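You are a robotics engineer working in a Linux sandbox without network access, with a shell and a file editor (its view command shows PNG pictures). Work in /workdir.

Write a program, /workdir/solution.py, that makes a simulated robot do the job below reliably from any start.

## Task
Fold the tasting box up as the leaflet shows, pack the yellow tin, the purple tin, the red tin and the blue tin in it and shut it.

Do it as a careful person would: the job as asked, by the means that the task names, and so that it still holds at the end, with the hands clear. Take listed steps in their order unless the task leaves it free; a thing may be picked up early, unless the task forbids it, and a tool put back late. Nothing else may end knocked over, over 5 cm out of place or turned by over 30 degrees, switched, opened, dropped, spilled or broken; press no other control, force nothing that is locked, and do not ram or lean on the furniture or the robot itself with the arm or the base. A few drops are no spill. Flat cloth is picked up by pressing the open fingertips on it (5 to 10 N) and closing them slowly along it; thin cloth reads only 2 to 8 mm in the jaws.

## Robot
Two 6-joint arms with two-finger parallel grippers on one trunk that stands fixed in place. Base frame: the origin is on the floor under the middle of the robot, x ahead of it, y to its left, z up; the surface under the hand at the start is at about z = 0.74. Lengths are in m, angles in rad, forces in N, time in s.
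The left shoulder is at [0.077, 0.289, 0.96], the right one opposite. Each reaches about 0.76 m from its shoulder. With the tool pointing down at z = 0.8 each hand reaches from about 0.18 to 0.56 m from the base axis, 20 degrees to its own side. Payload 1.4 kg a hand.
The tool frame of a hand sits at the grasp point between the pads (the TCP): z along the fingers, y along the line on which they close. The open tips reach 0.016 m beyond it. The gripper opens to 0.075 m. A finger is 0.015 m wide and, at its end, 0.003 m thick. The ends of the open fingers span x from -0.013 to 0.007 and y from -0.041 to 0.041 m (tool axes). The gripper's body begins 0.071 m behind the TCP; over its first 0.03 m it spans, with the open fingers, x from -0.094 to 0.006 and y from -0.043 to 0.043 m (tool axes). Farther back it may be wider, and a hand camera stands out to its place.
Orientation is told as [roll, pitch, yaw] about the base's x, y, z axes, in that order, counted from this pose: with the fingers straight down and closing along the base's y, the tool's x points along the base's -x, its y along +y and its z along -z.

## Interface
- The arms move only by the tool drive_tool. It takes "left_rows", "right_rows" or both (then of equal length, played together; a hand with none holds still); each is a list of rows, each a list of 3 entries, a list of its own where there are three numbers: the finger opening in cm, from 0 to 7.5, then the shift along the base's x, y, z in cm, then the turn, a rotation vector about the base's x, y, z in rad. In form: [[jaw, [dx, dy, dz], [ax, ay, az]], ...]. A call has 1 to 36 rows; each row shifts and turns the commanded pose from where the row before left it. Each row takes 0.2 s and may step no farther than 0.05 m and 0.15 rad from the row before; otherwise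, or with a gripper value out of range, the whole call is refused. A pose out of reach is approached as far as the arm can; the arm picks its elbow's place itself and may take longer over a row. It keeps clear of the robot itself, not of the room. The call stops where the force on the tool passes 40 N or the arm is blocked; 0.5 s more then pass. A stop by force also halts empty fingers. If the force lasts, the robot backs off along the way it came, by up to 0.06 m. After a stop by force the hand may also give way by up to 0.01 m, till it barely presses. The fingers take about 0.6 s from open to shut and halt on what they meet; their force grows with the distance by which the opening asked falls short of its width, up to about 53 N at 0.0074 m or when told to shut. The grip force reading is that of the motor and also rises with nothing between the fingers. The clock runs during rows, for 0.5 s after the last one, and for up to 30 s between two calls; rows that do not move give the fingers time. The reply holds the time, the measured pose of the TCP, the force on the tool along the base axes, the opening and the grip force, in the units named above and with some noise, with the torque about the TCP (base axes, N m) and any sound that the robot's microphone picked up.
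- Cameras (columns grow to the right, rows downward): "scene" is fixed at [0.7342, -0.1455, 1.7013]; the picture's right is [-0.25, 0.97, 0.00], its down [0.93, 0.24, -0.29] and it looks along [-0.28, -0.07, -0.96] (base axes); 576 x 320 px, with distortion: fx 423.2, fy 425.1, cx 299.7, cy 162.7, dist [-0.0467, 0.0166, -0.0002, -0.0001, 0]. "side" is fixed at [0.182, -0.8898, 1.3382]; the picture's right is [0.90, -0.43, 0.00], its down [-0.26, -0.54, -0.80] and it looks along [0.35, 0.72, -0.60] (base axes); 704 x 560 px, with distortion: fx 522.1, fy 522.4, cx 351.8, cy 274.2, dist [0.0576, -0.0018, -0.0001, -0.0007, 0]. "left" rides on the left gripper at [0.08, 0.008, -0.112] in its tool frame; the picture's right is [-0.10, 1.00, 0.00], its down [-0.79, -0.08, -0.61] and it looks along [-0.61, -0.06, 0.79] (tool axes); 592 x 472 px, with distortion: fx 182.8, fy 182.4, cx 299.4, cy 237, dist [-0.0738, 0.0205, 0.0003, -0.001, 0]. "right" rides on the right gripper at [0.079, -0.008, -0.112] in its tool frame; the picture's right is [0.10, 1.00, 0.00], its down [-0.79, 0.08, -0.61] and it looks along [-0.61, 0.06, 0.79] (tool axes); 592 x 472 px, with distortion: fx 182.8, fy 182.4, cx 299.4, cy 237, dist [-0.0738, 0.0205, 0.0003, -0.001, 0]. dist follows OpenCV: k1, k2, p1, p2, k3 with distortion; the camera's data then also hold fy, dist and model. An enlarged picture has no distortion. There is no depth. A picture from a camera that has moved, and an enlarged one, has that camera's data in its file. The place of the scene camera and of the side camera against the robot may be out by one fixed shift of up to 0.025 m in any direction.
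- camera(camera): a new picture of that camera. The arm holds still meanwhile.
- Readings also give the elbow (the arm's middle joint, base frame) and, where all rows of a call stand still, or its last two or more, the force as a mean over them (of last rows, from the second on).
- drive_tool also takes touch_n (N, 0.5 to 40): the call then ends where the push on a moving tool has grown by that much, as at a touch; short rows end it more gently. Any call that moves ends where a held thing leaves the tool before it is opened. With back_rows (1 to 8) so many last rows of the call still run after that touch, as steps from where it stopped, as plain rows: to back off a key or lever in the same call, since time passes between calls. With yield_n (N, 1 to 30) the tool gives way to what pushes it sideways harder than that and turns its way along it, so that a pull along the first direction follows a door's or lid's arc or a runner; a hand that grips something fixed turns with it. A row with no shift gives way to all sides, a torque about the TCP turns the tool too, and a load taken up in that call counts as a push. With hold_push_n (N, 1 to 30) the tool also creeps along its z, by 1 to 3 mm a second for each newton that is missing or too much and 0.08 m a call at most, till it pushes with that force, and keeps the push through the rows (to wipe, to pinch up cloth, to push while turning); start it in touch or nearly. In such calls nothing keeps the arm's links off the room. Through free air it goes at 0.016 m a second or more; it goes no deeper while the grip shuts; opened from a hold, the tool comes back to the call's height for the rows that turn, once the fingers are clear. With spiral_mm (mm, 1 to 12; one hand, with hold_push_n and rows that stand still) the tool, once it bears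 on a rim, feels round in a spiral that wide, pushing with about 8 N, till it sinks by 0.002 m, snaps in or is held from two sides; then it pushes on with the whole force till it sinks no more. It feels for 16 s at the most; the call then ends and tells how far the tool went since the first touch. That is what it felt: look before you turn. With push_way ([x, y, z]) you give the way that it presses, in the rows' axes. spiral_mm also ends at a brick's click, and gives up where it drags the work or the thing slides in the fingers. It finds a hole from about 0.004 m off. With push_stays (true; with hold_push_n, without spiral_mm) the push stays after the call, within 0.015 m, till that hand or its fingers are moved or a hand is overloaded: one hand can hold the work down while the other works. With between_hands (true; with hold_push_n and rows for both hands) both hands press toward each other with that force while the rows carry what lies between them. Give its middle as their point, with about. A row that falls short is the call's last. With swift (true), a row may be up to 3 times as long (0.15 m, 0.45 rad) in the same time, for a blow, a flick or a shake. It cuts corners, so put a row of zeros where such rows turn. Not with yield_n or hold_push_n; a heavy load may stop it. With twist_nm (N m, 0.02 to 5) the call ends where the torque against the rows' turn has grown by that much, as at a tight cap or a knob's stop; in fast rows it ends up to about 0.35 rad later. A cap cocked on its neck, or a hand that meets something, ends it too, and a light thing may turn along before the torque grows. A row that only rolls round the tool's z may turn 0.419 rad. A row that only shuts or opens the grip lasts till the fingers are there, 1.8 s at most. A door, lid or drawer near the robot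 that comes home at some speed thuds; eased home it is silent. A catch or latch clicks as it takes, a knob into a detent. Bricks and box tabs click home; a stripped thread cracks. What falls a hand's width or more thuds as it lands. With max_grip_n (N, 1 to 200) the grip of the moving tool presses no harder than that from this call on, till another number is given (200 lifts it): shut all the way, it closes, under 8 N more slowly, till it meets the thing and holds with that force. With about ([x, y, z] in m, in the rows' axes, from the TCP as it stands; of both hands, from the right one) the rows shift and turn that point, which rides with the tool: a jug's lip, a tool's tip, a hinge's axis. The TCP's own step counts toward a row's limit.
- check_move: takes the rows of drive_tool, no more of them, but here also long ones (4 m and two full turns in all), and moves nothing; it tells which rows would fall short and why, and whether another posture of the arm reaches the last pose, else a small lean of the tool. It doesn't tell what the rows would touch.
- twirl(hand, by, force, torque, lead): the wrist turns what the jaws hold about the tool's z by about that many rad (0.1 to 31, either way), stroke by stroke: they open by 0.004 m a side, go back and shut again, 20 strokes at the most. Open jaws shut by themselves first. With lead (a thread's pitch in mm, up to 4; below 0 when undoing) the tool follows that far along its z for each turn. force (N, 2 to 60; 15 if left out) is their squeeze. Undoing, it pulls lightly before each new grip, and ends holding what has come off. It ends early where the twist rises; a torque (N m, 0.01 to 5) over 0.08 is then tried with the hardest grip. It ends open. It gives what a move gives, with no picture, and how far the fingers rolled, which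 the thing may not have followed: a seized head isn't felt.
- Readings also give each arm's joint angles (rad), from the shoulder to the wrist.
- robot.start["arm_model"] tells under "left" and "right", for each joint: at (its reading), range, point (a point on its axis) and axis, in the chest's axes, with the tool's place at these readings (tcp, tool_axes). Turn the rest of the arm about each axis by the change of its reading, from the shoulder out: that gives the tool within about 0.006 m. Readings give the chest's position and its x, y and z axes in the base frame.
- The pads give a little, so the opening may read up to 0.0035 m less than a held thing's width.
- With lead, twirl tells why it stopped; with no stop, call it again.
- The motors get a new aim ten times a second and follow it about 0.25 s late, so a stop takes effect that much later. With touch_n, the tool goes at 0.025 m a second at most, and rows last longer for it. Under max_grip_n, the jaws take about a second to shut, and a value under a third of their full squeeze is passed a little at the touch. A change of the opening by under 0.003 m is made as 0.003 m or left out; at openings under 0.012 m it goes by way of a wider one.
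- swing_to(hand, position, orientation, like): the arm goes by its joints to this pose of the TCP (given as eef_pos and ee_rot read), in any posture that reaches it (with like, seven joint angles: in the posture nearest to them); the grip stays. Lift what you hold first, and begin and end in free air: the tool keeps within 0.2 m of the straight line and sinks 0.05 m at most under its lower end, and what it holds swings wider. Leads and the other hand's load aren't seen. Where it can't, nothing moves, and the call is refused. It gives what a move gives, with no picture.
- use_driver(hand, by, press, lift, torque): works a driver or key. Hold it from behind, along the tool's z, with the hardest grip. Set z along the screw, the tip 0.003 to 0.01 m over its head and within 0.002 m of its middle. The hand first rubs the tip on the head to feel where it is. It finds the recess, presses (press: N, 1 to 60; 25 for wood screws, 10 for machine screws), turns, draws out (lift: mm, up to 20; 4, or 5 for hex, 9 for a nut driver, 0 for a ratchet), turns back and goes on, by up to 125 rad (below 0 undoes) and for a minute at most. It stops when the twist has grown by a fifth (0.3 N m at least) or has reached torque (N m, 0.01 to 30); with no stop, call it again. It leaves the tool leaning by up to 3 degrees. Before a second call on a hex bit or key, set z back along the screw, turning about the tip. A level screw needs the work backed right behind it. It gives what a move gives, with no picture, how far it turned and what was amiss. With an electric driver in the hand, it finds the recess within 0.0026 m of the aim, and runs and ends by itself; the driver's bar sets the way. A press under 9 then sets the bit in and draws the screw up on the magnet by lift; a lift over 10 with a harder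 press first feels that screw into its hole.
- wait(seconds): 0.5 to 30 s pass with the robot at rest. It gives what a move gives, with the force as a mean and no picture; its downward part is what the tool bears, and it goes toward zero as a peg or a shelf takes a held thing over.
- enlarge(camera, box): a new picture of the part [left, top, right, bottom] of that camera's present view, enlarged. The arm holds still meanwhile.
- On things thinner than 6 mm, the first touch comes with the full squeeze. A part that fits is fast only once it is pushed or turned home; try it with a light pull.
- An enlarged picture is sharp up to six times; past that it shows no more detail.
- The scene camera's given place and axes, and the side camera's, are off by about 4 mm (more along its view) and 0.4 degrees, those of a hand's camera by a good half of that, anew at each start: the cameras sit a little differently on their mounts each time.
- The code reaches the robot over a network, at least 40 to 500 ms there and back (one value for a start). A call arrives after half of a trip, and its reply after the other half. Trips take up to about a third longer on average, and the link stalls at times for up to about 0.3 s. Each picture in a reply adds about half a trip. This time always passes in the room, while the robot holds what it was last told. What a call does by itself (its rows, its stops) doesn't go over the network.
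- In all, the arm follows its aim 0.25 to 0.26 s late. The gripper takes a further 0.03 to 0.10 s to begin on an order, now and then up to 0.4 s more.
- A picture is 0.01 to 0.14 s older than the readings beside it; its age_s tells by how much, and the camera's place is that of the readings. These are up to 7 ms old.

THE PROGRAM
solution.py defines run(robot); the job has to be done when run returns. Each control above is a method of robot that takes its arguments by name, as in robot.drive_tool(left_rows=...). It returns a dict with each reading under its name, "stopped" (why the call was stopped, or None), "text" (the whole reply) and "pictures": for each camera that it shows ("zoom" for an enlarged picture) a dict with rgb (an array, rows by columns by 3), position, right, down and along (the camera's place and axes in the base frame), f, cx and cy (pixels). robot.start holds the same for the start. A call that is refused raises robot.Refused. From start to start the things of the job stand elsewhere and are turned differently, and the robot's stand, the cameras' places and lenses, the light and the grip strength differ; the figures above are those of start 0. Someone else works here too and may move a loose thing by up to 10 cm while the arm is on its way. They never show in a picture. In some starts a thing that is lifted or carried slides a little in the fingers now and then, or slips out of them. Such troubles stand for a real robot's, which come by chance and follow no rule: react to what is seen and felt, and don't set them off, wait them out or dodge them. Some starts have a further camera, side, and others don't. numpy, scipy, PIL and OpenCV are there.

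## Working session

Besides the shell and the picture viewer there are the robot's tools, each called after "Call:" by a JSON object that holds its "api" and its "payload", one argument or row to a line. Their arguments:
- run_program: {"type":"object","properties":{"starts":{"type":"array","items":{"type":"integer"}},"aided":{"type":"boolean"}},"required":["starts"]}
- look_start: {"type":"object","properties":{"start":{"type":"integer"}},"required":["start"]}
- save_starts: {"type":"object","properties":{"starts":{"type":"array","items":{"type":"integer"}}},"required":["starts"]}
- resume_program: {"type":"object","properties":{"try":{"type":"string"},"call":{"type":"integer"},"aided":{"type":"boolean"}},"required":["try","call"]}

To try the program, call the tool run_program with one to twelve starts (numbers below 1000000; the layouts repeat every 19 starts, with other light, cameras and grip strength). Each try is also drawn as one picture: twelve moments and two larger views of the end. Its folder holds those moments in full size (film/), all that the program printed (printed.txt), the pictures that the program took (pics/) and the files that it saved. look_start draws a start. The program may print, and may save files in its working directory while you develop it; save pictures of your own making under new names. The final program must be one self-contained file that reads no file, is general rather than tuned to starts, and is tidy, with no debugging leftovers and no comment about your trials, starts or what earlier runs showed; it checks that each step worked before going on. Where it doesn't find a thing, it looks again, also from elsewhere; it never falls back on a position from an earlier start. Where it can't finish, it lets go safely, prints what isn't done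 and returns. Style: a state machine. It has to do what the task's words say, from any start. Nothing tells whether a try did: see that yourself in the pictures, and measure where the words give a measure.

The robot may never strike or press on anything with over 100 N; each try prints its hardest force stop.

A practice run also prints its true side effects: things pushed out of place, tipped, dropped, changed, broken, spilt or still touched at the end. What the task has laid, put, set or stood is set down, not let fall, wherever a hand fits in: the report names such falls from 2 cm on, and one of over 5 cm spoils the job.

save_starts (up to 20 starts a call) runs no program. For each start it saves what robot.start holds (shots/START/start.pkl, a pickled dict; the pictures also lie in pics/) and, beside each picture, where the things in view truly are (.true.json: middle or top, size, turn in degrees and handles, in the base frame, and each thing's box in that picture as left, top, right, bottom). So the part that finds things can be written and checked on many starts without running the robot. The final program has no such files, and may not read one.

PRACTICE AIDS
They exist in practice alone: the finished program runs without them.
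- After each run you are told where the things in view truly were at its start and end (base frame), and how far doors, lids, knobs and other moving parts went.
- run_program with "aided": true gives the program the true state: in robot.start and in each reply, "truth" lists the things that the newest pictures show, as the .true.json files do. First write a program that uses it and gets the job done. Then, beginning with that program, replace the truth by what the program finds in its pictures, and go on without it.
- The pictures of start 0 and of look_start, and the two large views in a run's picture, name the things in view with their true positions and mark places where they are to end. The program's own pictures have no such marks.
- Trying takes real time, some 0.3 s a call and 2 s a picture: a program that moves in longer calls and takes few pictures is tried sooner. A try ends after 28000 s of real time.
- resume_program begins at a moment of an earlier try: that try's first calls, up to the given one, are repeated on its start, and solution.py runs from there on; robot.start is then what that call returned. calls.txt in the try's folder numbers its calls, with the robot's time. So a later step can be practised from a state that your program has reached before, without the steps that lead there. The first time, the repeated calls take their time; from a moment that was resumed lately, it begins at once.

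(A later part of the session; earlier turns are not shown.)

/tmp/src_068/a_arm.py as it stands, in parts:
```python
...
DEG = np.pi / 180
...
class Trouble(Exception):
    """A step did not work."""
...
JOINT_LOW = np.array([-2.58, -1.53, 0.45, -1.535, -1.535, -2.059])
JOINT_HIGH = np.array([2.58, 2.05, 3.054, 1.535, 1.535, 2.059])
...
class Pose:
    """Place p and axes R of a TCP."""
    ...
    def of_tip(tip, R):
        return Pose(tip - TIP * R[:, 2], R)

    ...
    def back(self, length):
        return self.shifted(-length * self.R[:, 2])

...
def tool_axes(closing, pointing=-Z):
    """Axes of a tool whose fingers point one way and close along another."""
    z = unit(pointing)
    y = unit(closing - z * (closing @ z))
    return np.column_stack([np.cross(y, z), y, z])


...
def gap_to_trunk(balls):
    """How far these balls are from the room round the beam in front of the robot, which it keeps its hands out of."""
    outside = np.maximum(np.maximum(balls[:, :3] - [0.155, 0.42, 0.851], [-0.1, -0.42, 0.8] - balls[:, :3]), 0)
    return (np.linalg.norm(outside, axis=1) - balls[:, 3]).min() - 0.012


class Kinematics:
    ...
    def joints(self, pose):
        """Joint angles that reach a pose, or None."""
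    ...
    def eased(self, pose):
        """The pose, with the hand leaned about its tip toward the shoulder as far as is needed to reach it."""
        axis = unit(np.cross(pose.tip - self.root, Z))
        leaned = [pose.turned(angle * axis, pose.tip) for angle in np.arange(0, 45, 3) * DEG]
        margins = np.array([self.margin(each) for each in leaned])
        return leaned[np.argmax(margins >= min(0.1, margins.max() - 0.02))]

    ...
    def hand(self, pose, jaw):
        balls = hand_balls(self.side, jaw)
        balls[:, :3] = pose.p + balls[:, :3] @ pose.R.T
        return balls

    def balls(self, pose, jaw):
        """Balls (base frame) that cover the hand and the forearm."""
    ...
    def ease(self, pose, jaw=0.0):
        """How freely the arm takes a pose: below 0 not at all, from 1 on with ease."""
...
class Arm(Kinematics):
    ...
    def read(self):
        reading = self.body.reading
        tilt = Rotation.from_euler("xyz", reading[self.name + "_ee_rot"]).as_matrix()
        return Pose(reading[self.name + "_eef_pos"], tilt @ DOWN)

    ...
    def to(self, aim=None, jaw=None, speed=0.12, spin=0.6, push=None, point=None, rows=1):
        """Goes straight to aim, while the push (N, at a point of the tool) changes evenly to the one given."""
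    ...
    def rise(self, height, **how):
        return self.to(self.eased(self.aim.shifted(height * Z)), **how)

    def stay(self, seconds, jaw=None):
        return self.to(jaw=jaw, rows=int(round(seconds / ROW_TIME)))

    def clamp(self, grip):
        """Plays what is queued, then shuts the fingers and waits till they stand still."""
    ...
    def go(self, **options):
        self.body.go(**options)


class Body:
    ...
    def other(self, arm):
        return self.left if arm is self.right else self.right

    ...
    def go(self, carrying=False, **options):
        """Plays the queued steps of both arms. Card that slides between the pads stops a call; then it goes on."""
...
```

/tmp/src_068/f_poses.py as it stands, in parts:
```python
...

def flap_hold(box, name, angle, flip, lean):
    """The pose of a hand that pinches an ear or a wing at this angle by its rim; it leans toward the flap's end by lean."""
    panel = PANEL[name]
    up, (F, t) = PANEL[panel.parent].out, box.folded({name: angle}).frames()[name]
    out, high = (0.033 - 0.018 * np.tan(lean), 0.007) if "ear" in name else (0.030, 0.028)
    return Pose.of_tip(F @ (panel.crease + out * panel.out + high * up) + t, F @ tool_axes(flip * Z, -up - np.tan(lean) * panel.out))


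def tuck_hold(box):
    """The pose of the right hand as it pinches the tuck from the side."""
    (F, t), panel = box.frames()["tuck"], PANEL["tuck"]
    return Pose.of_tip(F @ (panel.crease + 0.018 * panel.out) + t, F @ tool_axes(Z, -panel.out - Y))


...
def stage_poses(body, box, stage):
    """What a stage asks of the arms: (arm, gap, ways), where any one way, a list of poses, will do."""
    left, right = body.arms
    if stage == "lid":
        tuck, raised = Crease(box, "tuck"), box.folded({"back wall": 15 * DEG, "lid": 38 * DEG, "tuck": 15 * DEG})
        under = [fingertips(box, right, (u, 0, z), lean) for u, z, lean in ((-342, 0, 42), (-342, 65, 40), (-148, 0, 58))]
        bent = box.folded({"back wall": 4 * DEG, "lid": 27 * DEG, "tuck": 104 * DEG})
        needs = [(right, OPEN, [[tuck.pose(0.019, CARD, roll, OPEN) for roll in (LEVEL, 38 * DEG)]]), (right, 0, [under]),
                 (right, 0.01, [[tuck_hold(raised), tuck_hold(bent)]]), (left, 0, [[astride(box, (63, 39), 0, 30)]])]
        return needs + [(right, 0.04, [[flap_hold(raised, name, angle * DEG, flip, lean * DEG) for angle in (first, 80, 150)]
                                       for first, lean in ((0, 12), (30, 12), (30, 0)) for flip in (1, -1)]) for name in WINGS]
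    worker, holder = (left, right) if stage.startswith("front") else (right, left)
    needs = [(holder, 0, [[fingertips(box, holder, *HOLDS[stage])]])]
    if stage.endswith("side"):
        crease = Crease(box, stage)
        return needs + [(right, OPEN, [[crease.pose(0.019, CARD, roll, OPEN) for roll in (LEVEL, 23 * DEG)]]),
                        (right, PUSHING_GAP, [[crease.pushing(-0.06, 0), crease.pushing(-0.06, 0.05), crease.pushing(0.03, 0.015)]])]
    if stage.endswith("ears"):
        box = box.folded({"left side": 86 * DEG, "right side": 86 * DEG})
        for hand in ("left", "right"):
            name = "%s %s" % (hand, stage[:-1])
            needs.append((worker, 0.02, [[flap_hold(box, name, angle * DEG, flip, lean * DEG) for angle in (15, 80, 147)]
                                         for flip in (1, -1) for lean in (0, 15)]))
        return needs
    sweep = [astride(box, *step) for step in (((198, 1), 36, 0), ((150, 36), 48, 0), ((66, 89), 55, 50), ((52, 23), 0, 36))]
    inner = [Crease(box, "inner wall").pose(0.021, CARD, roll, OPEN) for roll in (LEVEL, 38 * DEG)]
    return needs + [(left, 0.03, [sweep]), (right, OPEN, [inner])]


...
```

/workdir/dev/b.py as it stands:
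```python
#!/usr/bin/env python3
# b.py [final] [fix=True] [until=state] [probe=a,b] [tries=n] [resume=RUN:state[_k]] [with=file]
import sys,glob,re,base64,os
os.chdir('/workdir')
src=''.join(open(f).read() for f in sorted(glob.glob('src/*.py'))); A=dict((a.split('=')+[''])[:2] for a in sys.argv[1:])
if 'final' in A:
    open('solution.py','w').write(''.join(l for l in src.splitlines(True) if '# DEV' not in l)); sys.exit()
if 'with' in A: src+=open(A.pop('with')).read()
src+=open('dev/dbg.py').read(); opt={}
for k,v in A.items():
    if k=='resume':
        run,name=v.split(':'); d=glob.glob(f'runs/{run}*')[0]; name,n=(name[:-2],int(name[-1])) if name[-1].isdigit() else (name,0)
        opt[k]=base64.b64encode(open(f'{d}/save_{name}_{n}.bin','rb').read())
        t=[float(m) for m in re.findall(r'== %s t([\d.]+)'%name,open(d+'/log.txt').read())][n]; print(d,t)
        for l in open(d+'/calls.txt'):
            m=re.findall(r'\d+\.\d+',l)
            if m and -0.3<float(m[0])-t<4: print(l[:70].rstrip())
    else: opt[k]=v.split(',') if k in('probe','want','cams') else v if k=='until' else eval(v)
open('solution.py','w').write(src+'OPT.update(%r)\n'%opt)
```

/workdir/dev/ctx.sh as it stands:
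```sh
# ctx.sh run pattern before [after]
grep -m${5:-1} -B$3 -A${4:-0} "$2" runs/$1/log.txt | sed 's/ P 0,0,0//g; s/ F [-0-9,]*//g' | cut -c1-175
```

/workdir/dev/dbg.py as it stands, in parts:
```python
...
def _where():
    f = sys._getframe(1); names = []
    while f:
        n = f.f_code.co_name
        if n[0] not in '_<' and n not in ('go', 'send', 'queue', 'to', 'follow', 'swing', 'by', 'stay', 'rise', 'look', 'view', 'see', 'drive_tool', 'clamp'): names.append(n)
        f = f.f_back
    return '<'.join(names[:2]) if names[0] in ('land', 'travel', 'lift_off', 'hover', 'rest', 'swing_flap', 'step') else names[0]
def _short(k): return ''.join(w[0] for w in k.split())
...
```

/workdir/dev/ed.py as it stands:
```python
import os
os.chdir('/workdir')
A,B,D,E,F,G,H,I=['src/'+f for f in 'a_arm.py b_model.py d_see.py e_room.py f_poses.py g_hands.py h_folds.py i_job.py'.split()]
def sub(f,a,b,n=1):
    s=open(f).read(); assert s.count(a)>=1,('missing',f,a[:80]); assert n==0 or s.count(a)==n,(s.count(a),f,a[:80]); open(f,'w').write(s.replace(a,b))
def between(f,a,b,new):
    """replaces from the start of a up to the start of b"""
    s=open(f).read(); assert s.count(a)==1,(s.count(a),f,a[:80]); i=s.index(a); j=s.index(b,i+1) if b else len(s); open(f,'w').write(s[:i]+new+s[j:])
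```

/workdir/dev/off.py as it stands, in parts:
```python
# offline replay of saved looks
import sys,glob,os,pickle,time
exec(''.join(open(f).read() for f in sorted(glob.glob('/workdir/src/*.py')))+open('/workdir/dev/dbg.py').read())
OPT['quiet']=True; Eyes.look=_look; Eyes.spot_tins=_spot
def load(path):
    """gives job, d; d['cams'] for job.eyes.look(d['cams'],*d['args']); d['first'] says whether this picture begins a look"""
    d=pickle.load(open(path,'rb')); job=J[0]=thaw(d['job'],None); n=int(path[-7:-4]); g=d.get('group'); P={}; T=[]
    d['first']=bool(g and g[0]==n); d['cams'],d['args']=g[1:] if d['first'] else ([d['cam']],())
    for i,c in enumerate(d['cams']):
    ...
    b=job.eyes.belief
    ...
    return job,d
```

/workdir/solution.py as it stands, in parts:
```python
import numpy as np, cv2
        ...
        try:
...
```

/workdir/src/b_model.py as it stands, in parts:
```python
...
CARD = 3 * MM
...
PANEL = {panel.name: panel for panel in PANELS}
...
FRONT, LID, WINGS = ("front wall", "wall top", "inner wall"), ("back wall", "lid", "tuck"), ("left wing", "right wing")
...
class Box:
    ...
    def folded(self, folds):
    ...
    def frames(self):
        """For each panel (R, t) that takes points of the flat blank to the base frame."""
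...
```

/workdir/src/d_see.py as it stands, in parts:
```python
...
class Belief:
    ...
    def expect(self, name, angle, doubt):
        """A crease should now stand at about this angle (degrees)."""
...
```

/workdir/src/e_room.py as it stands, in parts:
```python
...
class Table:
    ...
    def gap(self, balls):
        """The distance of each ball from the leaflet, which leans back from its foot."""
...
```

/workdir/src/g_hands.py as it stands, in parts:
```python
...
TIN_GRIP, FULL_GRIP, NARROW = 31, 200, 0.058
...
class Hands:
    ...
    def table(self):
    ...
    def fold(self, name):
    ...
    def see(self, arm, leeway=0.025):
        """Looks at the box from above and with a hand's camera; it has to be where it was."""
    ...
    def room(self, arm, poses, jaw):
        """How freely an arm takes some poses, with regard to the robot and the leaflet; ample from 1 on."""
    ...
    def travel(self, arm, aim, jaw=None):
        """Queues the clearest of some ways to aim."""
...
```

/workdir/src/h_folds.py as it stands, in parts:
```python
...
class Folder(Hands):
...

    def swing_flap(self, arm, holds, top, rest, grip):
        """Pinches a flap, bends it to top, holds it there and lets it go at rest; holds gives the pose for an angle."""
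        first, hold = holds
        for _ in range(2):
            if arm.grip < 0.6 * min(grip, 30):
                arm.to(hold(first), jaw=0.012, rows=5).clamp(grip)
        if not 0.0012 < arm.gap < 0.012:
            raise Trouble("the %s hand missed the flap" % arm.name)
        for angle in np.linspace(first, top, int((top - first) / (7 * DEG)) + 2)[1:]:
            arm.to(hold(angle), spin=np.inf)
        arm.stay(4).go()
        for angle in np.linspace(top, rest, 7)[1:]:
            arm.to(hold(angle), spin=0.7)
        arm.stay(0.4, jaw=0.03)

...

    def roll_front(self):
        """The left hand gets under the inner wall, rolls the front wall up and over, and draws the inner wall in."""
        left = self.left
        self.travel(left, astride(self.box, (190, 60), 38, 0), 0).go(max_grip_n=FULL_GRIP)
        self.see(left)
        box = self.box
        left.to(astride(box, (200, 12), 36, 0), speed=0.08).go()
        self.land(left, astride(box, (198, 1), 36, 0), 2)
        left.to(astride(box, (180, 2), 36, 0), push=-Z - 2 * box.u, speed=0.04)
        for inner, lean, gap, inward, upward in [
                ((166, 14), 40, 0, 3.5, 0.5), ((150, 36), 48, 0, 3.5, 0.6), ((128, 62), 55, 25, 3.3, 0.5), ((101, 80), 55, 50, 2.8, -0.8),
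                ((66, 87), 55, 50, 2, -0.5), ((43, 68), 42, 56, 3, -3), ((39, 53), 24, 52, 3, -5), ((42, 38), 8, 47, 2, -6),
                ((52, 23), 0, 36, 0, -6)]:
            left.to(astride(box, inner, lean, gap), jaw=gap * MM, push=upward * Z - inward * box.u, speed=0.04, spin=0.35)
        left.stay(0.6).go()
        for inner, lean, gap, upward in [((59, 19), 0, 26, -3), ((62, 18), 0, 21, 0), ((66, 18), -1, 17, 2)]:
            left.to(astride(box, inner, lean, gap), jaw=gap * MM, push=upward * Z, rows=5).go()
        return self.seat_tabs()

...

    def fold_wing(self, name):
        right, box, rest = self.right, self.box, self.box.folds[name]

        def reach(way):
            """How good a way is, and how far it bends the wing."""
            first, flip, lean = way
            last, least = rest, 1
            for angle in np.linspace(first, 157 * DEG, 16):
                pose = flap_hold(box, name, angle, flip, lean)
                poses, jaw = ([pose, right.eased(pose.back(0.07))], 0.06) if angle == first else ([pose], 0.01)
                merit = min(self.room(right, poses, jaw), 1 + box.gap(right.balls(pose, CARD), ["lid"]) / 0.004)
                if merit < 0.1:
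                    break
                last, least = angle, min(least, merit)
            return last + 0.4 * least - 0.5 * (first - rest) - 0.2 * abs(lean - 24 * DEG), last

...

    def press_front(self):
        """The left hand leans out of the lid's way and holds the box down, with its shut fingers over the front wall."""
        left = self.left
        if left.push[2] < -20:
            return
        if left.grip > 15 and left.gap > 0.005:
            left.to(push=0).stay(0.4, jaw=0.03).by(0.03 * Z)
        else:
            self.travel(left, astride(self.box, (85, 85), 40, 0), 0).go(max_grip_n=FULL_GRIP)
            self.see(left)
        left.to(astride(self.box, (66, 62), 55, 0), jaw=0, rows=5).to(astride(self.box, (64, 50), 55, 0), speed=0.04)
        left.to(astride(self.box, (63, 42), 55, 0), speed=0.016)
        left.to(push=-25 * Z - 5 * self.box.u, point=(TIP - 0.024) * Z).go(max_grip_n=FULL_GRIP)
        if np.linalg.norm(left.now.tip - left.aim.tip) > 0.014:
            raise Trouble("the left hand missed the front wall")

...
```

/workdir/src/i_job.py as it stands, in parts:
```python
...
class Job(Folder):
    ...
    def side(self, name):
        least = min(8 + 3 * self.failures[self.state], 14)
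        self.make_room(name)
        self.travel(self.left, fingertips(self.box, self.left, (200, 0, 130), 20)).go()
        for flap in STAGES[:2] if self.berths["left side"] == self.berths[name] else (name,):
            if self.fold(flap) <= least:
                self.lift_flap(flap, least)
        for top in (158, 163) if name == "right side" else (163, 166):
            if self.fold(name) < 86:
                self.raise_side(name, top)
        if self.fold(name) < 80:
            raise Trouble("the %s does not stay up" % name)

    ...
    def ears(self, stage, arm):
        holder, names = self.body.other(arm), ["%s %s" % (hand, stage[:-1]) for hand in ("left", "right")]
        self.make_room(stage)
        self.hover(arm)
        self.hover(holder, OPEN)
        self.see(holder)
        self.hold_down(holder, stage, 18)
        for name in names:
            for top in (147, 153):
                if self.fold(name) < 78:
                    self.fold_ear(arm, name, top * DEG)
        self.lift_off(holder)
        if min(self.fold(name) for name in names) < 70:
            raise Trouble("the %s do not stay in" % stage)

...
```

```bash
cd /workdir && cat > dev/er.py <<'E'
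exec(open('/workdir/dev/off.py').read())
for r,n in (('066_start16',40),('066_start2',32)):
    job,d=load('/workdir/runs/%s/look%03d.pkl'%(r,n)); arm=job.left; name='right front ear'; box=job.box; rest=box.folds[name]
    print(r,box.centre,box.yaw/DEG,rest/DEG,job.berths['front ears'],'near',job.table.near)
    b=box.folded({'right side':86*DEG})
    for flip in (1,-1):
      for lean in (0,12,-12,24):
        out=[]
        for ahead in (0,30,58):
            first=rest+ahead*DEG; st=Pose.of_tip(flap_hold(box,name,rest,flip,lean*DEG).tip,flap_hold(b,name,first,flip,lean*DEG).R)
            def desc(p,j):
                q=arm.joints(p)
                if q is None: return 'X'
                q=q-arm.offset; m=np.minimum(q-JOINT_LOW,JOINT_HIGH-q); return 'j%d:%.2f t%.0f e%.1f'%(m.argmin()+1,m.min(),gap_to_trunk(arm.hand(p,j))*1000,min(1,arm.ease(p,j)))
            out.append('%d: [%s]'%(ahead,desc(st,0.04+0.03*np.sin(ahead*DEG))))
        print(' ',flip,lean,*out,'|',desc(flap_hold(b,name,80*DEG,flip,lean*DEG),0.01),'|',desc(flap_hold(b,name,147*DEG,flip,lean*DEG),0.01))
E
python3 dev/er.py; sed -n 108,204p src/a_arm.py
```

```text
066_start16 [ 0.361 -0.067  0.74 ] 91.89052842629617 -41.24685543623441 (np.float64(0.36500000000000005), np.float64(-0.07), 1.5707963267948966) near 0.15
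  1 0 0: [j4:0.87 t34 e1.0] 30: [j4:0.87 t28 e0.9] 58: [j4:0.90 t3 e-0.5] | j6:0.06 t35 e0.2 | j6:-1.14 t34 e-5.8
  1 12 0: [j3:0.91 t8 e0.3] 30: [j3:0.91 t27 e0.8] 58: [j3:0.92 t12 e0.0] | j6:-0.03 t51 e-0.3 | j6:-1.12 t48 e-5.7
  1 -12 0: [j4:0.58 t55 e1.0] 30: [j4:0.60 t29 e1.0] 58: [j4:0.69 t-2 e-0.7] | j6:0.14 t20 e0.6 | j6:-1.01 t25 e-5.2
  1 24 0: [j3:0.68 t-19 e-1.1] 30: [j3:0.70 t26 e0.8] 58: [j3:0.79 t22 e0.5] | j6:-0.14 t70 e-0.8 | j6:-1.11 t60 e-5.7
  -1 0 0: [j6:-0.95 t-13 e-4.9] 30: [j6:-0.61 t10 e-3.1] 58: [j6:-0.06 t23 e-0.4] | j4:0.81 t48 e1.0 | j4:0.69 t73 e1.0
  -1 12 0: [j6:-0.95 t-24 e-4.8] 30: [j6:-0.54 t10 e-2.8] 58: [j6:0.05 t30 e0.1] | j4:0.64 t78 e1.0 | j4:0.35 t93 e1.0
  -1 -12 0: [j6:-0.96 t-0 e-4.9] 30: [j6:-0.68 t13 e-3.5] 58: [j6:-0.18 t17 e-1.0] | j4:0.96 t18 e0.6 | j4:1.03 t53 e1.0
  -1 24 0: [j6:-0.95 t-25 e-4.9] 30: [j6:-0.49 t12 e-2.6] 58: [j6:0.14 t37 e0.6] | j4:0.46 t106 e1.0 | j4:-0.05 t101 e-0.4
066_start2 [ 0.33  -0.088  0.74 ] 83.83473844499814 -39.24660604161925 (np.float64(0.325), np.float64(-0.085), 1.4311699866353502) near 0.15
  1 0 0: [j4:0.90 t27 e0.9] 30: [j4:0.91 t11 e0.1] 58: [j4:0.93 t-23 e-1.3] | j6:0.03 t19 e0.0 | j6:-0.99 t19 e-5.1
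  1 12 0: [j3:0.89 t9 e0.2] 30: [j3:0.90 t12 e0.2] 58: [j3:0.91 t-7 e-0.7] | j6:-0.06 t35 e-0.4 | j6:-1.01 t31 e-5.2
  1 -12 0: [j4:0.61 t34 e1.0] 30: [j4:0.65 t10 e0.1] 58: [j4:0.76 t-23 e-1.4] | j6:0.10 t2 e-0.4 | j6:-0.97 t11 e-5.0
  1 24 0: [j3:0.66 t-15 e-1.1] 30: [j3:0.70 t14 e0.2] 58: [j3:0.81 t6 e-0.2] | j6:-0.17 t55 e-0.9 | j6:-1.04 t42 e-5.3
  -1 0 0: [j6:-1.05 t-20 e-5.4] 30: [j6:-0.51 t8 e-2.6] 58: [j6:0.03 t12 e0.0] | j4:0.82 t36 e1.0 | j4:0.73 t58 e1.0
  -1 12 0: [j6:-1.06 t-25 e-5.4] 30: [j6:-0.43 t10 e-2.3] 58: [j6:0.14 t21 e0.6] | j4:0.64 t65 e1.0 | j4:0.39 t65 e1.0
  -1 -12 0: [j6:-1.05 t-6 e-5.3] 30: [j6:-0.60 t6 e-3.1] 58: [j6:-0.10 t3 e-0.6] | j4:0.99 t6 e0.0 | j4:1.06 t44 e1.0
  -1 24 0: [j6:-1.08 t-25 e-5.5] 30: [j6:-0.37 t13 e-2.0] 58: [j6:0.24 t30 e1.0] | j4:0.44 t92 e1.0 | j4:0.00 t71 e-0.1

HAND = len(hand_balls(1, 0))


def gap_between(first, second):
    apart = np.linalg.norm(first[:, None, :3] - second[None, :, :3], axis=2)
    return (apart - first[:, None, 3] - second[None, :, 3]).min()


def gap_to_trunk(balls):
    """How far these balls are from the room round the beam in front of the robot, which it keeps its hands out of."""
    outside = np.maximum(np.maximum(balls[:, :3] - [0.155, 0.42, 0.851], [-0.1, -0.42, 0.8] - balls[:, :3]), 0)
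    return (np.linalg.norm(outside, axis=1) - balls[:, 3]).min() - 0.012


class Kinematics:
    """Geometry and springiness of one arm; side is 1 for the left and -1 for the right.

    Its poses are true ones: offset holds by how much the joints stand off their readings.
    """

    def __init__(self, side):
        self.side, self.offset = side, np.zeros(6)
        self.root = np.array([0.06, 0.3 * side, 0.96])

    def joints(self, pose):
        """Joint angles that reach a pose, or None."""
        wrist = pose.p - pose.R @ WRIST_TO_TCP - self.root
        swing = np.arctan2(wrist[1], wrist[0])
        axes = turn(-swing * Z) @ pose.R
        lean = np.arcsin(np.clip(axes[1, 2], -1, 1))
        pitch = (np.arctan2(-axes[2, 2], axes[0, 2]) + np.pi / 2) % (2 * np.pi) - np.pi / 2
        x = (turn(pitch * Y) @ turn(lean * Z)).T @ axes[:, 0]
        out = np.hypot(wrist[0], wrist[1]) - 0.02 - WRIST * np.cos(pitch)
        up = wrist[2] + WRIST * np.sin(pitch)
        lower, span = np.hypot(FOREARM, FOREARM_RISE), np.hypot(out, up)
        at_shoulder = (UPPER_ARM ** 2 + span ** 2 - lower ** 2) / (2 * UPPER_ARM * span)
        at_elbow = (UPPER_ARM ** 2 + lower ** 2 - span ** 2) / (2 * UPPER_ARM * lower)
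        if max(abs(at_shoulder), abs(at_elbow)) > 1:
            return None
        shoulder = np.arctan2(out, up) - np.arccos(at_shoulder)
        elbow = np.arccos(-at_elbow) + np.arctan2(FOREARM_RISE, FOREARM)
        return np.array([swing, shoulder, elbow, pitch - shoulder - elbow + np.pi / 2, lean, np.arctan2(x[1], -x[2])])

    def links(self, q):
        """A point on each joint and the axes of the link beyond it."""
        offsets = [self.root, 0.02 * X, UPPER_ARM * Z, np.array([FOREARM, 0, FOREARM_RISE]), WRIST * X, 0 * X]
        turns = [q[0] * Z, q[1] * Y, (q[2] - np.pi / 2) * Y, q[3] * Y, q[4] * Z, q[5] * X]
        p, R, out = np.zeros(3), np.eye(3), []
        for offset, vector in zip(offsets, turns):
            p, R = p + R @ offset, R @ turn(vector)
            out.append((p, R))
        return out

    def pose(self, q):
        p, R = self.links(q)[-1]
        R = np.column_stack([-R[:, 2], R[:, 1], R[:, 0]])
        return Pose(p + R @ WRIST_TO_TCP, R)

    def margin(self, pose):
        """How far (rad) the nearest joint is from its stop at a pose; negative out of reach."""
        q = self.joints(pose)
        return -1.0 if q is None else min((q - self.offset - JOINT_LOW).min(), (JOINT_HIGH - q + self.offset).min())

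    def eased(self, pose):
        """The pose, with the hand leaned about its tip toward the shoulder as far as is needed to reach it."""
        axis = unit(np.cross(pose.tip - self.root, Z))
        leaned = [pose.turned(angle * axis, pose.tip) for angle in np.arange(0, 45, 3) * DEG]
        margins = np.array([self.margin(each) for each in leaned])
        return leaned[np.argmax(margins >= min(0.1, margins.max() - 0.02))]

    def rates(self, q, at):
        """How a point that rides on the hand moves (3 rows) and how the hand turns (3 rows) with each joint."""
        axes = [(p, R[:, axis]) for (p, R), axis in zip(self.links(q), (2, 1, 1, 1, 2, 0))]
        points, ways = np.array(axes).transpose(1, 0, 2)
        return np.vstack([np.cross(ways, at - points).T, ways.T])

    def torques(self, q, pose, force, point):
        return force @ self.rates(q, pose.p + pose.R @ point)[:3]

    def hand(self, pose, jaw):
        balls = hand_balls(self.side, jaw)
        balls[:, :3] = pose.p + balls[:, :3] @ pose.R.T
        return balls

    def balls(self, pose, jaw):
        """Balls (base frame) that cover the hand and the forearm."""
        hand, q = self.hand(pose, jaw), self.joints(pose)
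        if q is None:
            return hand
        (elbow, A), (bend, B), (wrist, _) = self.links(q)[2:5]
        points = [wrist + B @ (0.06 * Z), wrist + B @ (0.03 * Z), bend + B @ [0.035, 0, 0.04], bend + 0.015 * B[:, 1],
                  bend - 0.015 * B[:, 1], elbow]
        points += [bend + t * (elbow + A @ [0.03, 0, 0.06] - bend) for t in np.linspace(0.15, 1, 6)]
        points += [elbow + t * (self.root - elbow) for t in (0.2, 0.4, 0.6, 0.8, 1.0)] + [self.root - 0.05 * Z, self.root - 0.1 * Z]
        return np.vstack([hand, np.c_[points, np.full(len(points), 0.036)]])
```

```bash
cd /workdir && cat > /tmp/e.py <<'E'
exec(open('/workdir/dev/ed.py').read())
between(H,'    def swing_flap(self','    def roll_front(','''    def plan_swing(self, arm, name, most):
        """How to pinch an ear or a wing so as to bend it farthest toward most: the first and last angle, the flip and the lean."""
        rest, best_lean = self.box.folds[name], (24 if name in WINGS else 0) * DEG

        def rated(first, flip, lean):
            last, least = rest, 1
            for angle in np.linspace(first, most, 16):
                pose = flap_hold(self.box, name, angle, flip, lean)
                if angle == first:
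                    start = flap_start(self.box, name, first, flip, lean)
                    merit = self.room(arm, [pose, start, arm.eased(start.back(0.05))], flap_jaw(first - rest))
                else:
                    merit = min(self.room(arm, [pose], 0.01), 1 + upheld(self.box, name).gap(arm.balls(pose, CARD), [PANEL[name].parent]) / 0.004)
                if merit < 0.1:
                    break
                last, least = angle, min(least, merit)
            return last + 0.4 * least - 0.5 * (first - rest) - 0.2 * abs(lean - best_lean), first, last, flip, lean

        return max(rated(rest + ahead * DEG, flip, lean * DEG) for ahead in (0, 15, 30, 45) for lean in (-12, 0, 12, 24) for flip in (1, -1))[1:]

    def fold_flap(self, arm, name, most, grip):
        """Pinches an ear or a wing, bends it toward most, holds it there and lets it go at rest."""
        first, last, flip, lean = self.plan_swing(arm, name, most * DEG)
        if last < first + 20 * DEG:
            raise Trouble("the %s is out of reach" % name)
        start, jaw = flap_start(self.box, name, first, flip, lean), flap_jaw(first - self.box.folds[name])
        self.travel(arm, arm.eased(start.back(0.085 if name in WINGS else 0.05)), jaw).to(arm.eased(start.back(0.045))).go(max_grip_n=FULL_GRIP)
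        self.expect(5, dict.fromkeys([name, "back wall", "lid"] if name in WINGS else [name]))
        self.see(arm)
        box, rest = self.box, max(self.box.folds[name], 0.627 * (last - 12 * DEG))
        start = flap_start(box, name, first, flip, lean)
        arm.to(arm.eased(start.back(0.04))).to(start, speed=0.06).go()
        for _ in range(2):
            if arm.grip < 0.6 * min(grip, 30):
                arm.to(flap_hold(box, name, first, flip, lean), jaw=0.012, rows=5).clamp(grip)
        if not 0.0012 < arm.gap < 0.012:
            raise Trouble("the %s hand missed the %s" % (arm.name, name))
        for angle in np.linspace(first, last, int((last - first) / (7 * DEG)) + 2)[1:]:
            arm.to(flap_hold(box, name, angle, flip, lean), spin=np.inf)
        arm.stay(4).go()
        self.expect(1 if arm.gap > 0.0012 and last > 130 * DEG else 8, {name: rest / DEG})
        for angle in np.linspace(last, rest + 2 * DEG, 7)[1:]:
            arm.to(flap_hold(box, name, angle, flip, lean), spin=0.7)
        arm.stay(0.4, jaw=0.03).to(arm.eased(arm.aim.back(0.03)))

    def fold_ear(self, arm, name, most):
        self.fold_flap(arm, name, most, 25)
        arm.rise(0.03).go(max_grip_n=FULL_GRIP)
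        self.expect(2, {PANEL[name].parent: 86})
        self.see(self.body.other(arm))

''')
between(H,'    def fold_wing(self, name):','    def press_front(','''    def fold_wing(self, name):
        right = self.right
        self.fold_flap(right, name, 157, FULL_GRIP)
        right.to(right.eased(right.aim.back(0.06))).go()
        self.expect(3, {"back wall": None, "lid": None, "tuck": None if self.fold("tuck") > 35 else -2})
        self.see(right)

''')
between(F,'def flap_hold(','def tuck_hold(','''def upheld(box, name):
    """The box as it is to stand while a flap is bent: an ear's side leans out a little, so that the ear clears the base."""
    side = PANEL[name].parent
    return box if name in WINGS else box.folded({side: min(86 * DEG, box.folds[side] + 3 * DEG)})


def on_flap(box, name, flip, lean):
    """The pose of a hand that pinches an ear or a wing by its rim; it leans toward the flap's end by lean."""
    panel = PANEL[name]
    up, (F, t) = PANEL[panel.parent].out, box.frames()[name]
    out, high = (0.030, 0.028) if name in WINGS else (0.033 - 0.018 * np.tan(lean), 0.007)
    return Pose.of_tip(F @ (panel.crease + out * panel.out + high * up) + t, F @ tool_axes(flip * Z, -up - np.tan(lean) * panel.out))


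def flap_hold(box, name, angle, flip, lean):
    return on_flap(upheld(box, name).folded({name: angle}), name, flip, lean)


def flap_start(box, name, first, flip, lean):
    """The open hand round a flap as it stands, turned ahead to the angle first."""
    return Pose.of_tip(on_flap(box, name, flip, lean).tip, flap_hold(box, name, first, flip, lean).R)


def flap_jaw(ahead):
    return 0.05 + 0.02 * np.sin(ahead)


''')
sub(F,'''        box = box.folded({"left side": 86 * DEG, "right side": 86 * DEG})
        for hand''','''        for hand''')
sub(I,'''            for top in (147, 153):
                if self.fold(name) < 78:
                    self.fold_ear(arm, name, top * DEG)''','''            for most in (147, 147, 153):
                if self.fold(name) < 78:
                    self.fold_ear(arm, name, most)''')
sub(I,'(158, 163) if name','(156, 162) if name')
sub('/workdir/dev/dbg.py',"'swing_flap'","'fold_flap'")
E
python3 /tmp/e.py; cat > dev/er.py <<'E'
exec(open('/workdir/dev/off.py').read())
for r in sorted(glob.glob('/workdir/runs/066*')):
  out=[]; seen=set()
  for f in sorted(glob.glob(r+'/look*.pkl')):
    d=pickle.load(open(f,'rb'))
    if d['where'] not in('fold_ear','fold_wing'): continue
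    job,d=load(f); arm=d['arm']
    if job.state.name!='WINGS' and (arm.name=='left')!=(job.state.name=='FRONT_EARS'): continue
    names=WINGS if job.state.name=='WINGS' else ['%s %s'%(h,job.state.value.split()[2]+' ear') for h in('left','right')]
    for n in names:
        if job.fold(n)<20:
            if n not in seen:
                seen.add(n); s='%s %.0f'%(_short(n),job.fold(n))
                for k in range(2):
                    a,b,fl,le=job.plan_swing(arm,n,(157 if n in WINGS else 147)*DEG); s+='[%.0f>%.0f f%d l%.0f]'%(a/DEG,b/DEG,fl,le/DEG)
                    if b>146*DEG+10*DEG*(n in WINGS): break
                    job.expect(2,{n:0.627*(b/DEG-12)})
                out.append(s)
            break
  print(r[18:],*out)
E
python3 dev/er.py;  sh dev/ctx.sh 066_start2 "TROUBLE pack" 22 0 1
```

```text
start1 lbe -28[-28>147 f1 l0] rbe -40[5>128 f1 l24][73>147 f1 l0] lfe -28[-28>147 f-1 l0] rfe -40[-40>72 f1 l0][38>147 f-1 l-12] lw -0[-0>147 f1 l0][84>157 f1 l24] rw 4[34>91 f1 l12][50>157 f-1 l24]
start14 lbe -25[-25>147 f1 l0] rbe -34[11>147 f1 l0] lfe -25[-25>147 f-1 l0] rfe -34[11>111 f-1 l0][62>147 f-1 l-12] lw 0[0>157 f1 l12] rw 0[15>157 f-1 l12]
start16 lbe -29[-29>147 f1 l0] rbe -42[3>147 f1 l0] lfe -29[-29>147 f-1 l0] rfe -41[-41>72 f1 l0][37>147 f-1 l-12] lw -0[-0>147 f1 l0][84>157 f1 l24] rw 0[45>157 f-1 l12]
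start17 lbe -14[-14>147 f1 l0] rbe -39[6>147 f1 l12] lfe -15[-15>147 f-1 l0] rfe -39[6>100 f-1 l24][55>147 f-1 l-12] lw 0[0>157 f1 l12] rw -0[15>157 f-1 l12]
start2 lbe -14[-14>147 f1 l0] rbe -39[-39>10 f-1 l-12][14>147 f1 l12] lfe -12[-12>147 f-1 l0] rfe -39[-39>73 f1 l0][38>111 f-1 l0]
start3 lbe -30[-30>147 f1 l0] rbe -39[6>147 f1 l0] lfe -30[-30>147 f-1 l0] rfe -39[-39>72 f1 l0][38>147 f-1 l-12] lw 0[0>147 f1 l12][84>157 f1 l24] rw -0[15>157 f-1 l12]
start5 lbe -15[-15>147 f1 l0] rbe -39[6>147 f1 l0] lfe -15[-15>147 f-1 l0] rfe -39[-39>73 f1 l0][38>147 f-1 l-12] lw -0[-0>157 f1 l12] rw -0[15>157 f-1 l12]
start6 lbe -14[-14>147 f1 l0] rbe -42[3>147 f1 l12] lfe -13[-13>147 f-1 l0] rfe -41[-41>72 f1 l0][38>147 f-1 l-12] lw 0[0>157 f1 l12] rw 0[15>157 f-1 l12]
start8 lbe -27[-27>147 f1 l0] rbe -40[5>147 f1 l12] lfe -26[-26>135 f-1 l12][77>142 f-1 l12] rfe -39[6>100 f-1 l12][55>147 f-1 l-12] lw -0[-0>157 f1 l12] rw 0[15>157 f-1 l12]
start9 lbe -14[-14>147 f1 l0] rbe -39[6>147 f1 l0] lfe -15[-15>147 f-1 l0] rfe -39[-39>73 f1 l0][38>147 f-1 l-12] lw -0[-0>157 f1 l12] rw 0[15>157 f-1 l24]
 599 rest<pack R g74.9/0 at -342,-14,160 off 3,1,-4
 604 pick L g74.9/0 at 269,173,55 off -1,-2,4
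  tins46 y -;
 605 pick L g74.9/0 at 271,175,82 off 1,-0,1
  tins47 y -;
 608 seek_tins L g74.9/0 at 337,83,165 off -2,-1,1
  tins48 y 0.193 0.201 err -4 2 z0.756 tilt 0;
 611 pick L g74.9/0 at 276,180,55 off 2,-3,4
  tins49 y -;
 613 pick L g74.9/0 at 277,182,80 off 2,-1,-1
  tins50 y -;
 615 seek_tins L g74.9/0 at 339,83,167 off 1,-1,3
  tins51 y 0.195 0.200 err -2 1 z0.756 tilt 0;
 618 pick L g74.9/0 at 278,178,54 off 4,-3,3
  tins52 y -;
 620 pick L g74.9/0 at 278,180,82 off 3,-1,0
  tins53 y -;
 622 seek_tins L g74.9/0 at 336,83,164 off -2,-1,0
  tins54 y 0.195 0.203 err -2 4 z0.756 tilt 0;
 625 pick L g74.9/0 at 277,179,54 off 1,-2,2
  tins55 y -;
 627 pick L g74.9/0 at 278,181,81 off 1,-1,-0
TROUBLE pack t627 ['pack', 'carry', 'pick']: the yellow tin could not be gripped
```

```bash
cd /workdir && ls && wc -l src/*.py dev/dbg.py dev/b.py dev/dry.py && python3 dev/b.py tries=3 && python3 -c "import ast;ast.parse(open('solution.py').read())"
```

```text
dev
klog.pkl
log.pkl
pics
runs
shots
solution.py
src
start0
   426 src/a_arm.py
   138 src/b_model.py
   504 src/d_see.py
    64 src/e_room.py
   196 src/f_poses.py
   331 src/g_hands.py
   393 src/h_folds.py
   229 src/i_job.py
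   151 dev/dbg.py
    19 dev/b.py
    42 dev/dry.py
  2493 total
```

```bash
cd /workdir && cat src/i_job.py
```

```text
# ---------------------------------------------------------------- the job

class State(enum.Enum):
    SURVEY = "finding the blank and the tins"
    RIGHT_SIDE = "raising the right side"
    LEFT_SIDE = "raising the left side"
    BACK_EARS = "folding the back ears in"
    FRONT_EARS = "folding the front ears in"
    FRONT_WALL = "folding the front wall over and locking it"
    PACK = "packing the tins"
    LID = "raising the back wall and the lid"
    WINGS = "folding the wings in"
    TUCK = "folding the tuck in"
    SHUT = "shutting the lid"
    DONE = "done"


SPOTS = ((-33, -33), (-33, 33), (29, -33), (29, 33))
SURVEYS = [((0.29, 0.2, 0.9), (0.31, -0.2, 0.9)), ((0.24, 0.36, 0.93), (0.27, -0.4, 0.93)), ((0.4, 0.2, 0.92), (0.38, -0.12, 0.92))]
ATTEMPTS = 4


class Job(Folder):
    """The state machine: each state does one step, checks it and gives the next state."""

    def __init__(self, robot):
        super().__init__(robot)
        self.state, self.failures = State.SURVEY, dict.fromkeys(State, 0)

    def run(self):
        while self.state is not State.DONE:
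            try:
                self.state = getattr(self, self.state.name.lower())()
            except Exception as trouble:
                self.failures[self.state] += 1
                self.let_go()
                if self.failures[self.state] >= ATTEMPTS * (2 if self.state in (State.RIGHT_SIDE, State.PACK) else 1):
                    states = list(State)
                    print("Stopped: %s. Not done: %s." % (trouble, "; ".join(each.value for each in states[states.index(self.state):-1])))
                    return
                self.take_stock()
        print("The box is folded, packed and shut.")

    def take_stock(self):
        """After trouble: the box may have moved, and the creases in hand may stand anyhow."""
        if self.state is State.SURVEY:
            return
        loose = {State.RIGHT_SIDE: carried_by("right side"), State.LEFT_SIDE: carried_by("left side"),
                 State.BACK_EARS: ("left back ear", "right back ear"), State.FRONT_EARS: ("left front ear", "right front ear"),
                 State.FRONT_WALL: FRONT, State.PACK: ()}.get(self.state, carried_by("back wall"))
        self.eyes.belief.moved(0.01, 3 * DEG)
        for cameras in (["scene"], ["zoom", "left", "right"]):
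            self.expect(20, dict.fromkeys(loose))
            self.eyes.look(cameras)
            self.eyes.follow_tins()
        if self.state in (State.RIGHT_SIDE, State.LEFT_SIDE):
            self.berths = plan_berths(self.body, self.table)

    def survey(self):
        views, found = [], False
        self.eyes.belief.forget(Belief.BOX, [0.02, 0.02, 0.1])
        for places in [None] + SURVEYS:
            for arm, place in zip(self.body.arms, places or ()):
                self.travel(arm, Pose(place, DOWN), OPEN).go()
            for camera in ("scene", "right", "left"):
                found = self.eyes.look([camera], *(() if found else (0.24, 64 * DEG))) or found
                views += self.eyes.seen
                self.eyes.spot_tins(views[-1], set(TINS) - set(self.tins) if camera == "right" else TINS)
            if places and found and len(self.tins) == len(TINS):
                break
        if not found:
            raise Trouble("the blank is not in sight")
        if len(self.tins) < len(TINS):
            self.seek_tins(set(TINS) - set(self.tins))
        self.eyes.table = Table([self.eyes.belief.placed(view) for view in views], self.box, list(self.tins.values()))
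        self.berths = plan_berths(self.body, self.table)
        return State.RIGHT_SIDE

    def side(self, name):
        least = min(8 + 3 * self.failures[self.state], 14)
        self.make_room(name)
        self.travel(self.left, fingertips(self.box, self.left, (200, 0, 130), 20)).go()
        for flap in STAGES[:2] if self.berths["left side"] == self.berths[name] else (name,):
            if self.fold(flap) <= least:
                self.lift_flap(flap, least)
        for top in (156, 162) if name == "right side" else (163, 166):
            if self.fold(name) < 86:
                self.raise_side(name, top)
        if self.fold(name) < 80:
            raise Trouble("the %s does not stay up" % name)

    def right_side(self):
        self.side("right side")
        return State.LEFT_SIDE

    def left_side(self):
        self.side("left side")
        return State.BACK_EARS

    def ears(self, stage, arm):
        holder, names = self.body.other(arm), ["%s %s" % (hand, stage[:-1]) for hand in ("left", "right")]
        self.make_room(stage)
        self.hover(arm)
        self.hover(holder, OPEN)
        self.see(holder)
        self.hold_down(holder, stage, 18)
        for name in names:
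            for most in (147, 147, 153):
                if self.fold(name) < 78:
                    self.fold_ear(arm, name, most)
        self.lift_off(holder)
        if min(self.fold(name) for name in names) < 70:
            raise Trouble("the %s do not stay in" % stage)

    def back_ears(self):
        self.ears("back ears", self.right)
        return State.FRONT_EARS

    def front_ears(self):
        self.ears("front ears", self.left)
        return State.FRONT_WALL

    def front_wall(self):
        self.make_room("front wall")
        if sum(self.fold(name) for name in FRONT) < 10:
            self.rest(self.left)
            self.lift_flap("inner wall", 8)
        self.hold_down(self.right, "front wall", 25)
        clicks = self.body.clicks
        for along in (0, 40, -40) if self.roll_front() else ():
            if along == 0 or self.body.clicks < clicks + 2:
                self.press_wall_top(along)
        self.lift_off(self.right)
        if self.body.clicks < clicks + 2:
            self.expect(20, dict.fromkeys(FRONT, 60))
            raise Trouble("the tabs did not click home")
        self.expect(0.5, dict.fromkeys(("front wall", "left side", "right side", "left front ear", "right front ear"), 90))
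        self.expect(0.5, {"wall top": 95, "inner wall": 85})
        self.hover(self.left, OPEN)
        self.see(self.left)
        return State.PACK

    def unpacked(self):
        """The tins that are not on a spot in the box, those astray in it first, and the spots that are free."""
        spots, colours = list(SPOTS), []
        for colour in TINS:
            if colour not in self.tins:
                self.seek_tins([colour])
            taken = [spot for spot in spots if np.linalg.norm((self.tins[colour] - self.box.at(*spot))[:2]) < 0.015]
            spots.remove(taken[0]) if taken else colours.append(colour)
        return sorted(colours, key=lambda colour: not self.box.holds(self.tins[colour])), spots

    def check_tins(self):
        """Looks into the box from above; tells whether all tins are in their places."""
        self.travel(self.left, fingertips(self.box, self.left, (10, 0, 120), 10), OPEN).go(max_grip_n=FULL_GRIP)
        self.see(self.left)
        unseen = set(TINS) - set(self.eyes.spot_tins(self.eyes.seen[-1], TINS, 0.8))
        if unseen:
            self.rest(self.left)
            self.eyes.spot_tins(self.eyes.view("zoom"), unseen, 0.8)
        return not self.unpacked()[0]

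    def pack(self):
        self.rest(self.right)
        for _ in range(12):
            colours, spots = self.unpacked()
            if not colours and self.check_tins():
                self.tins.clear()
                return State.LID
            for colour in colours[:1]:
                astray = self.box.holds(self.tins[colour])
                spot = min(spots, key=lambda each: astray * np.linalg.norm(self.tins[colour] - self.box.at(*each)))
                if not astray and self.plan_carry(colour, self.box.at(*spot, 3))[0] < 0:
                    self.park(colour, self.needed_room("front wall"))
                self.carry(colour, lambda: self.box.at(*spot, 3))
        raise Trouble("not all tins are in their places")

    def lid(self):
        self.slide()
        self.hold_front()
        if self.fold("back wall") + self.fold("lid") < 8:
            self.lift_flap("tuck", 8)
        if self.fold("back wall") + self.fold("lid") < 48:
            self.raise_lid()
        if self.fold("back wall") + self.fold("lid") < 48:
            raise Trouble("the lid does not stay up")
        return State.WINGS

    def wings(self):
        self.slide()
        self.hold_front()
        for name in WINGS:
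            for least in (87.5, 87.5, 85):
                if self.fold(name) < least:
                    self.fold_wing(name)
            if self.fold(name) < 78:
                raise Trouble("the %s does not stay in" % name)
        return State.TUCK

    def tuck(self):
        self.slide()
        self.press_front()
        for least in (44, 40):
            if self.fold("tuck") < least:
                self.fold_tuck()
        if self.fold("tuck") < 35:
            raise Trouble("the tuck does not stay in")
        return State.SHUT

    def shut(self):
        self.slide()
        self.press_front()
        self.raise_back()
        self.bring_lid_over()
        self.tuck_in()
        self.expect(2, {"back wall": 88, "tuck": 85})
        self.expect(4, {"lid": 94})
        self.rest(self.right)
        self.see(self.left)
        if self.fold("back wall") + self.fold("lid") < 173:
            raise Trouble("the lid does not stay shut")
        self.rest(self.left)
        return State.DONE


def run(robot):
    Job(robot).run()
```

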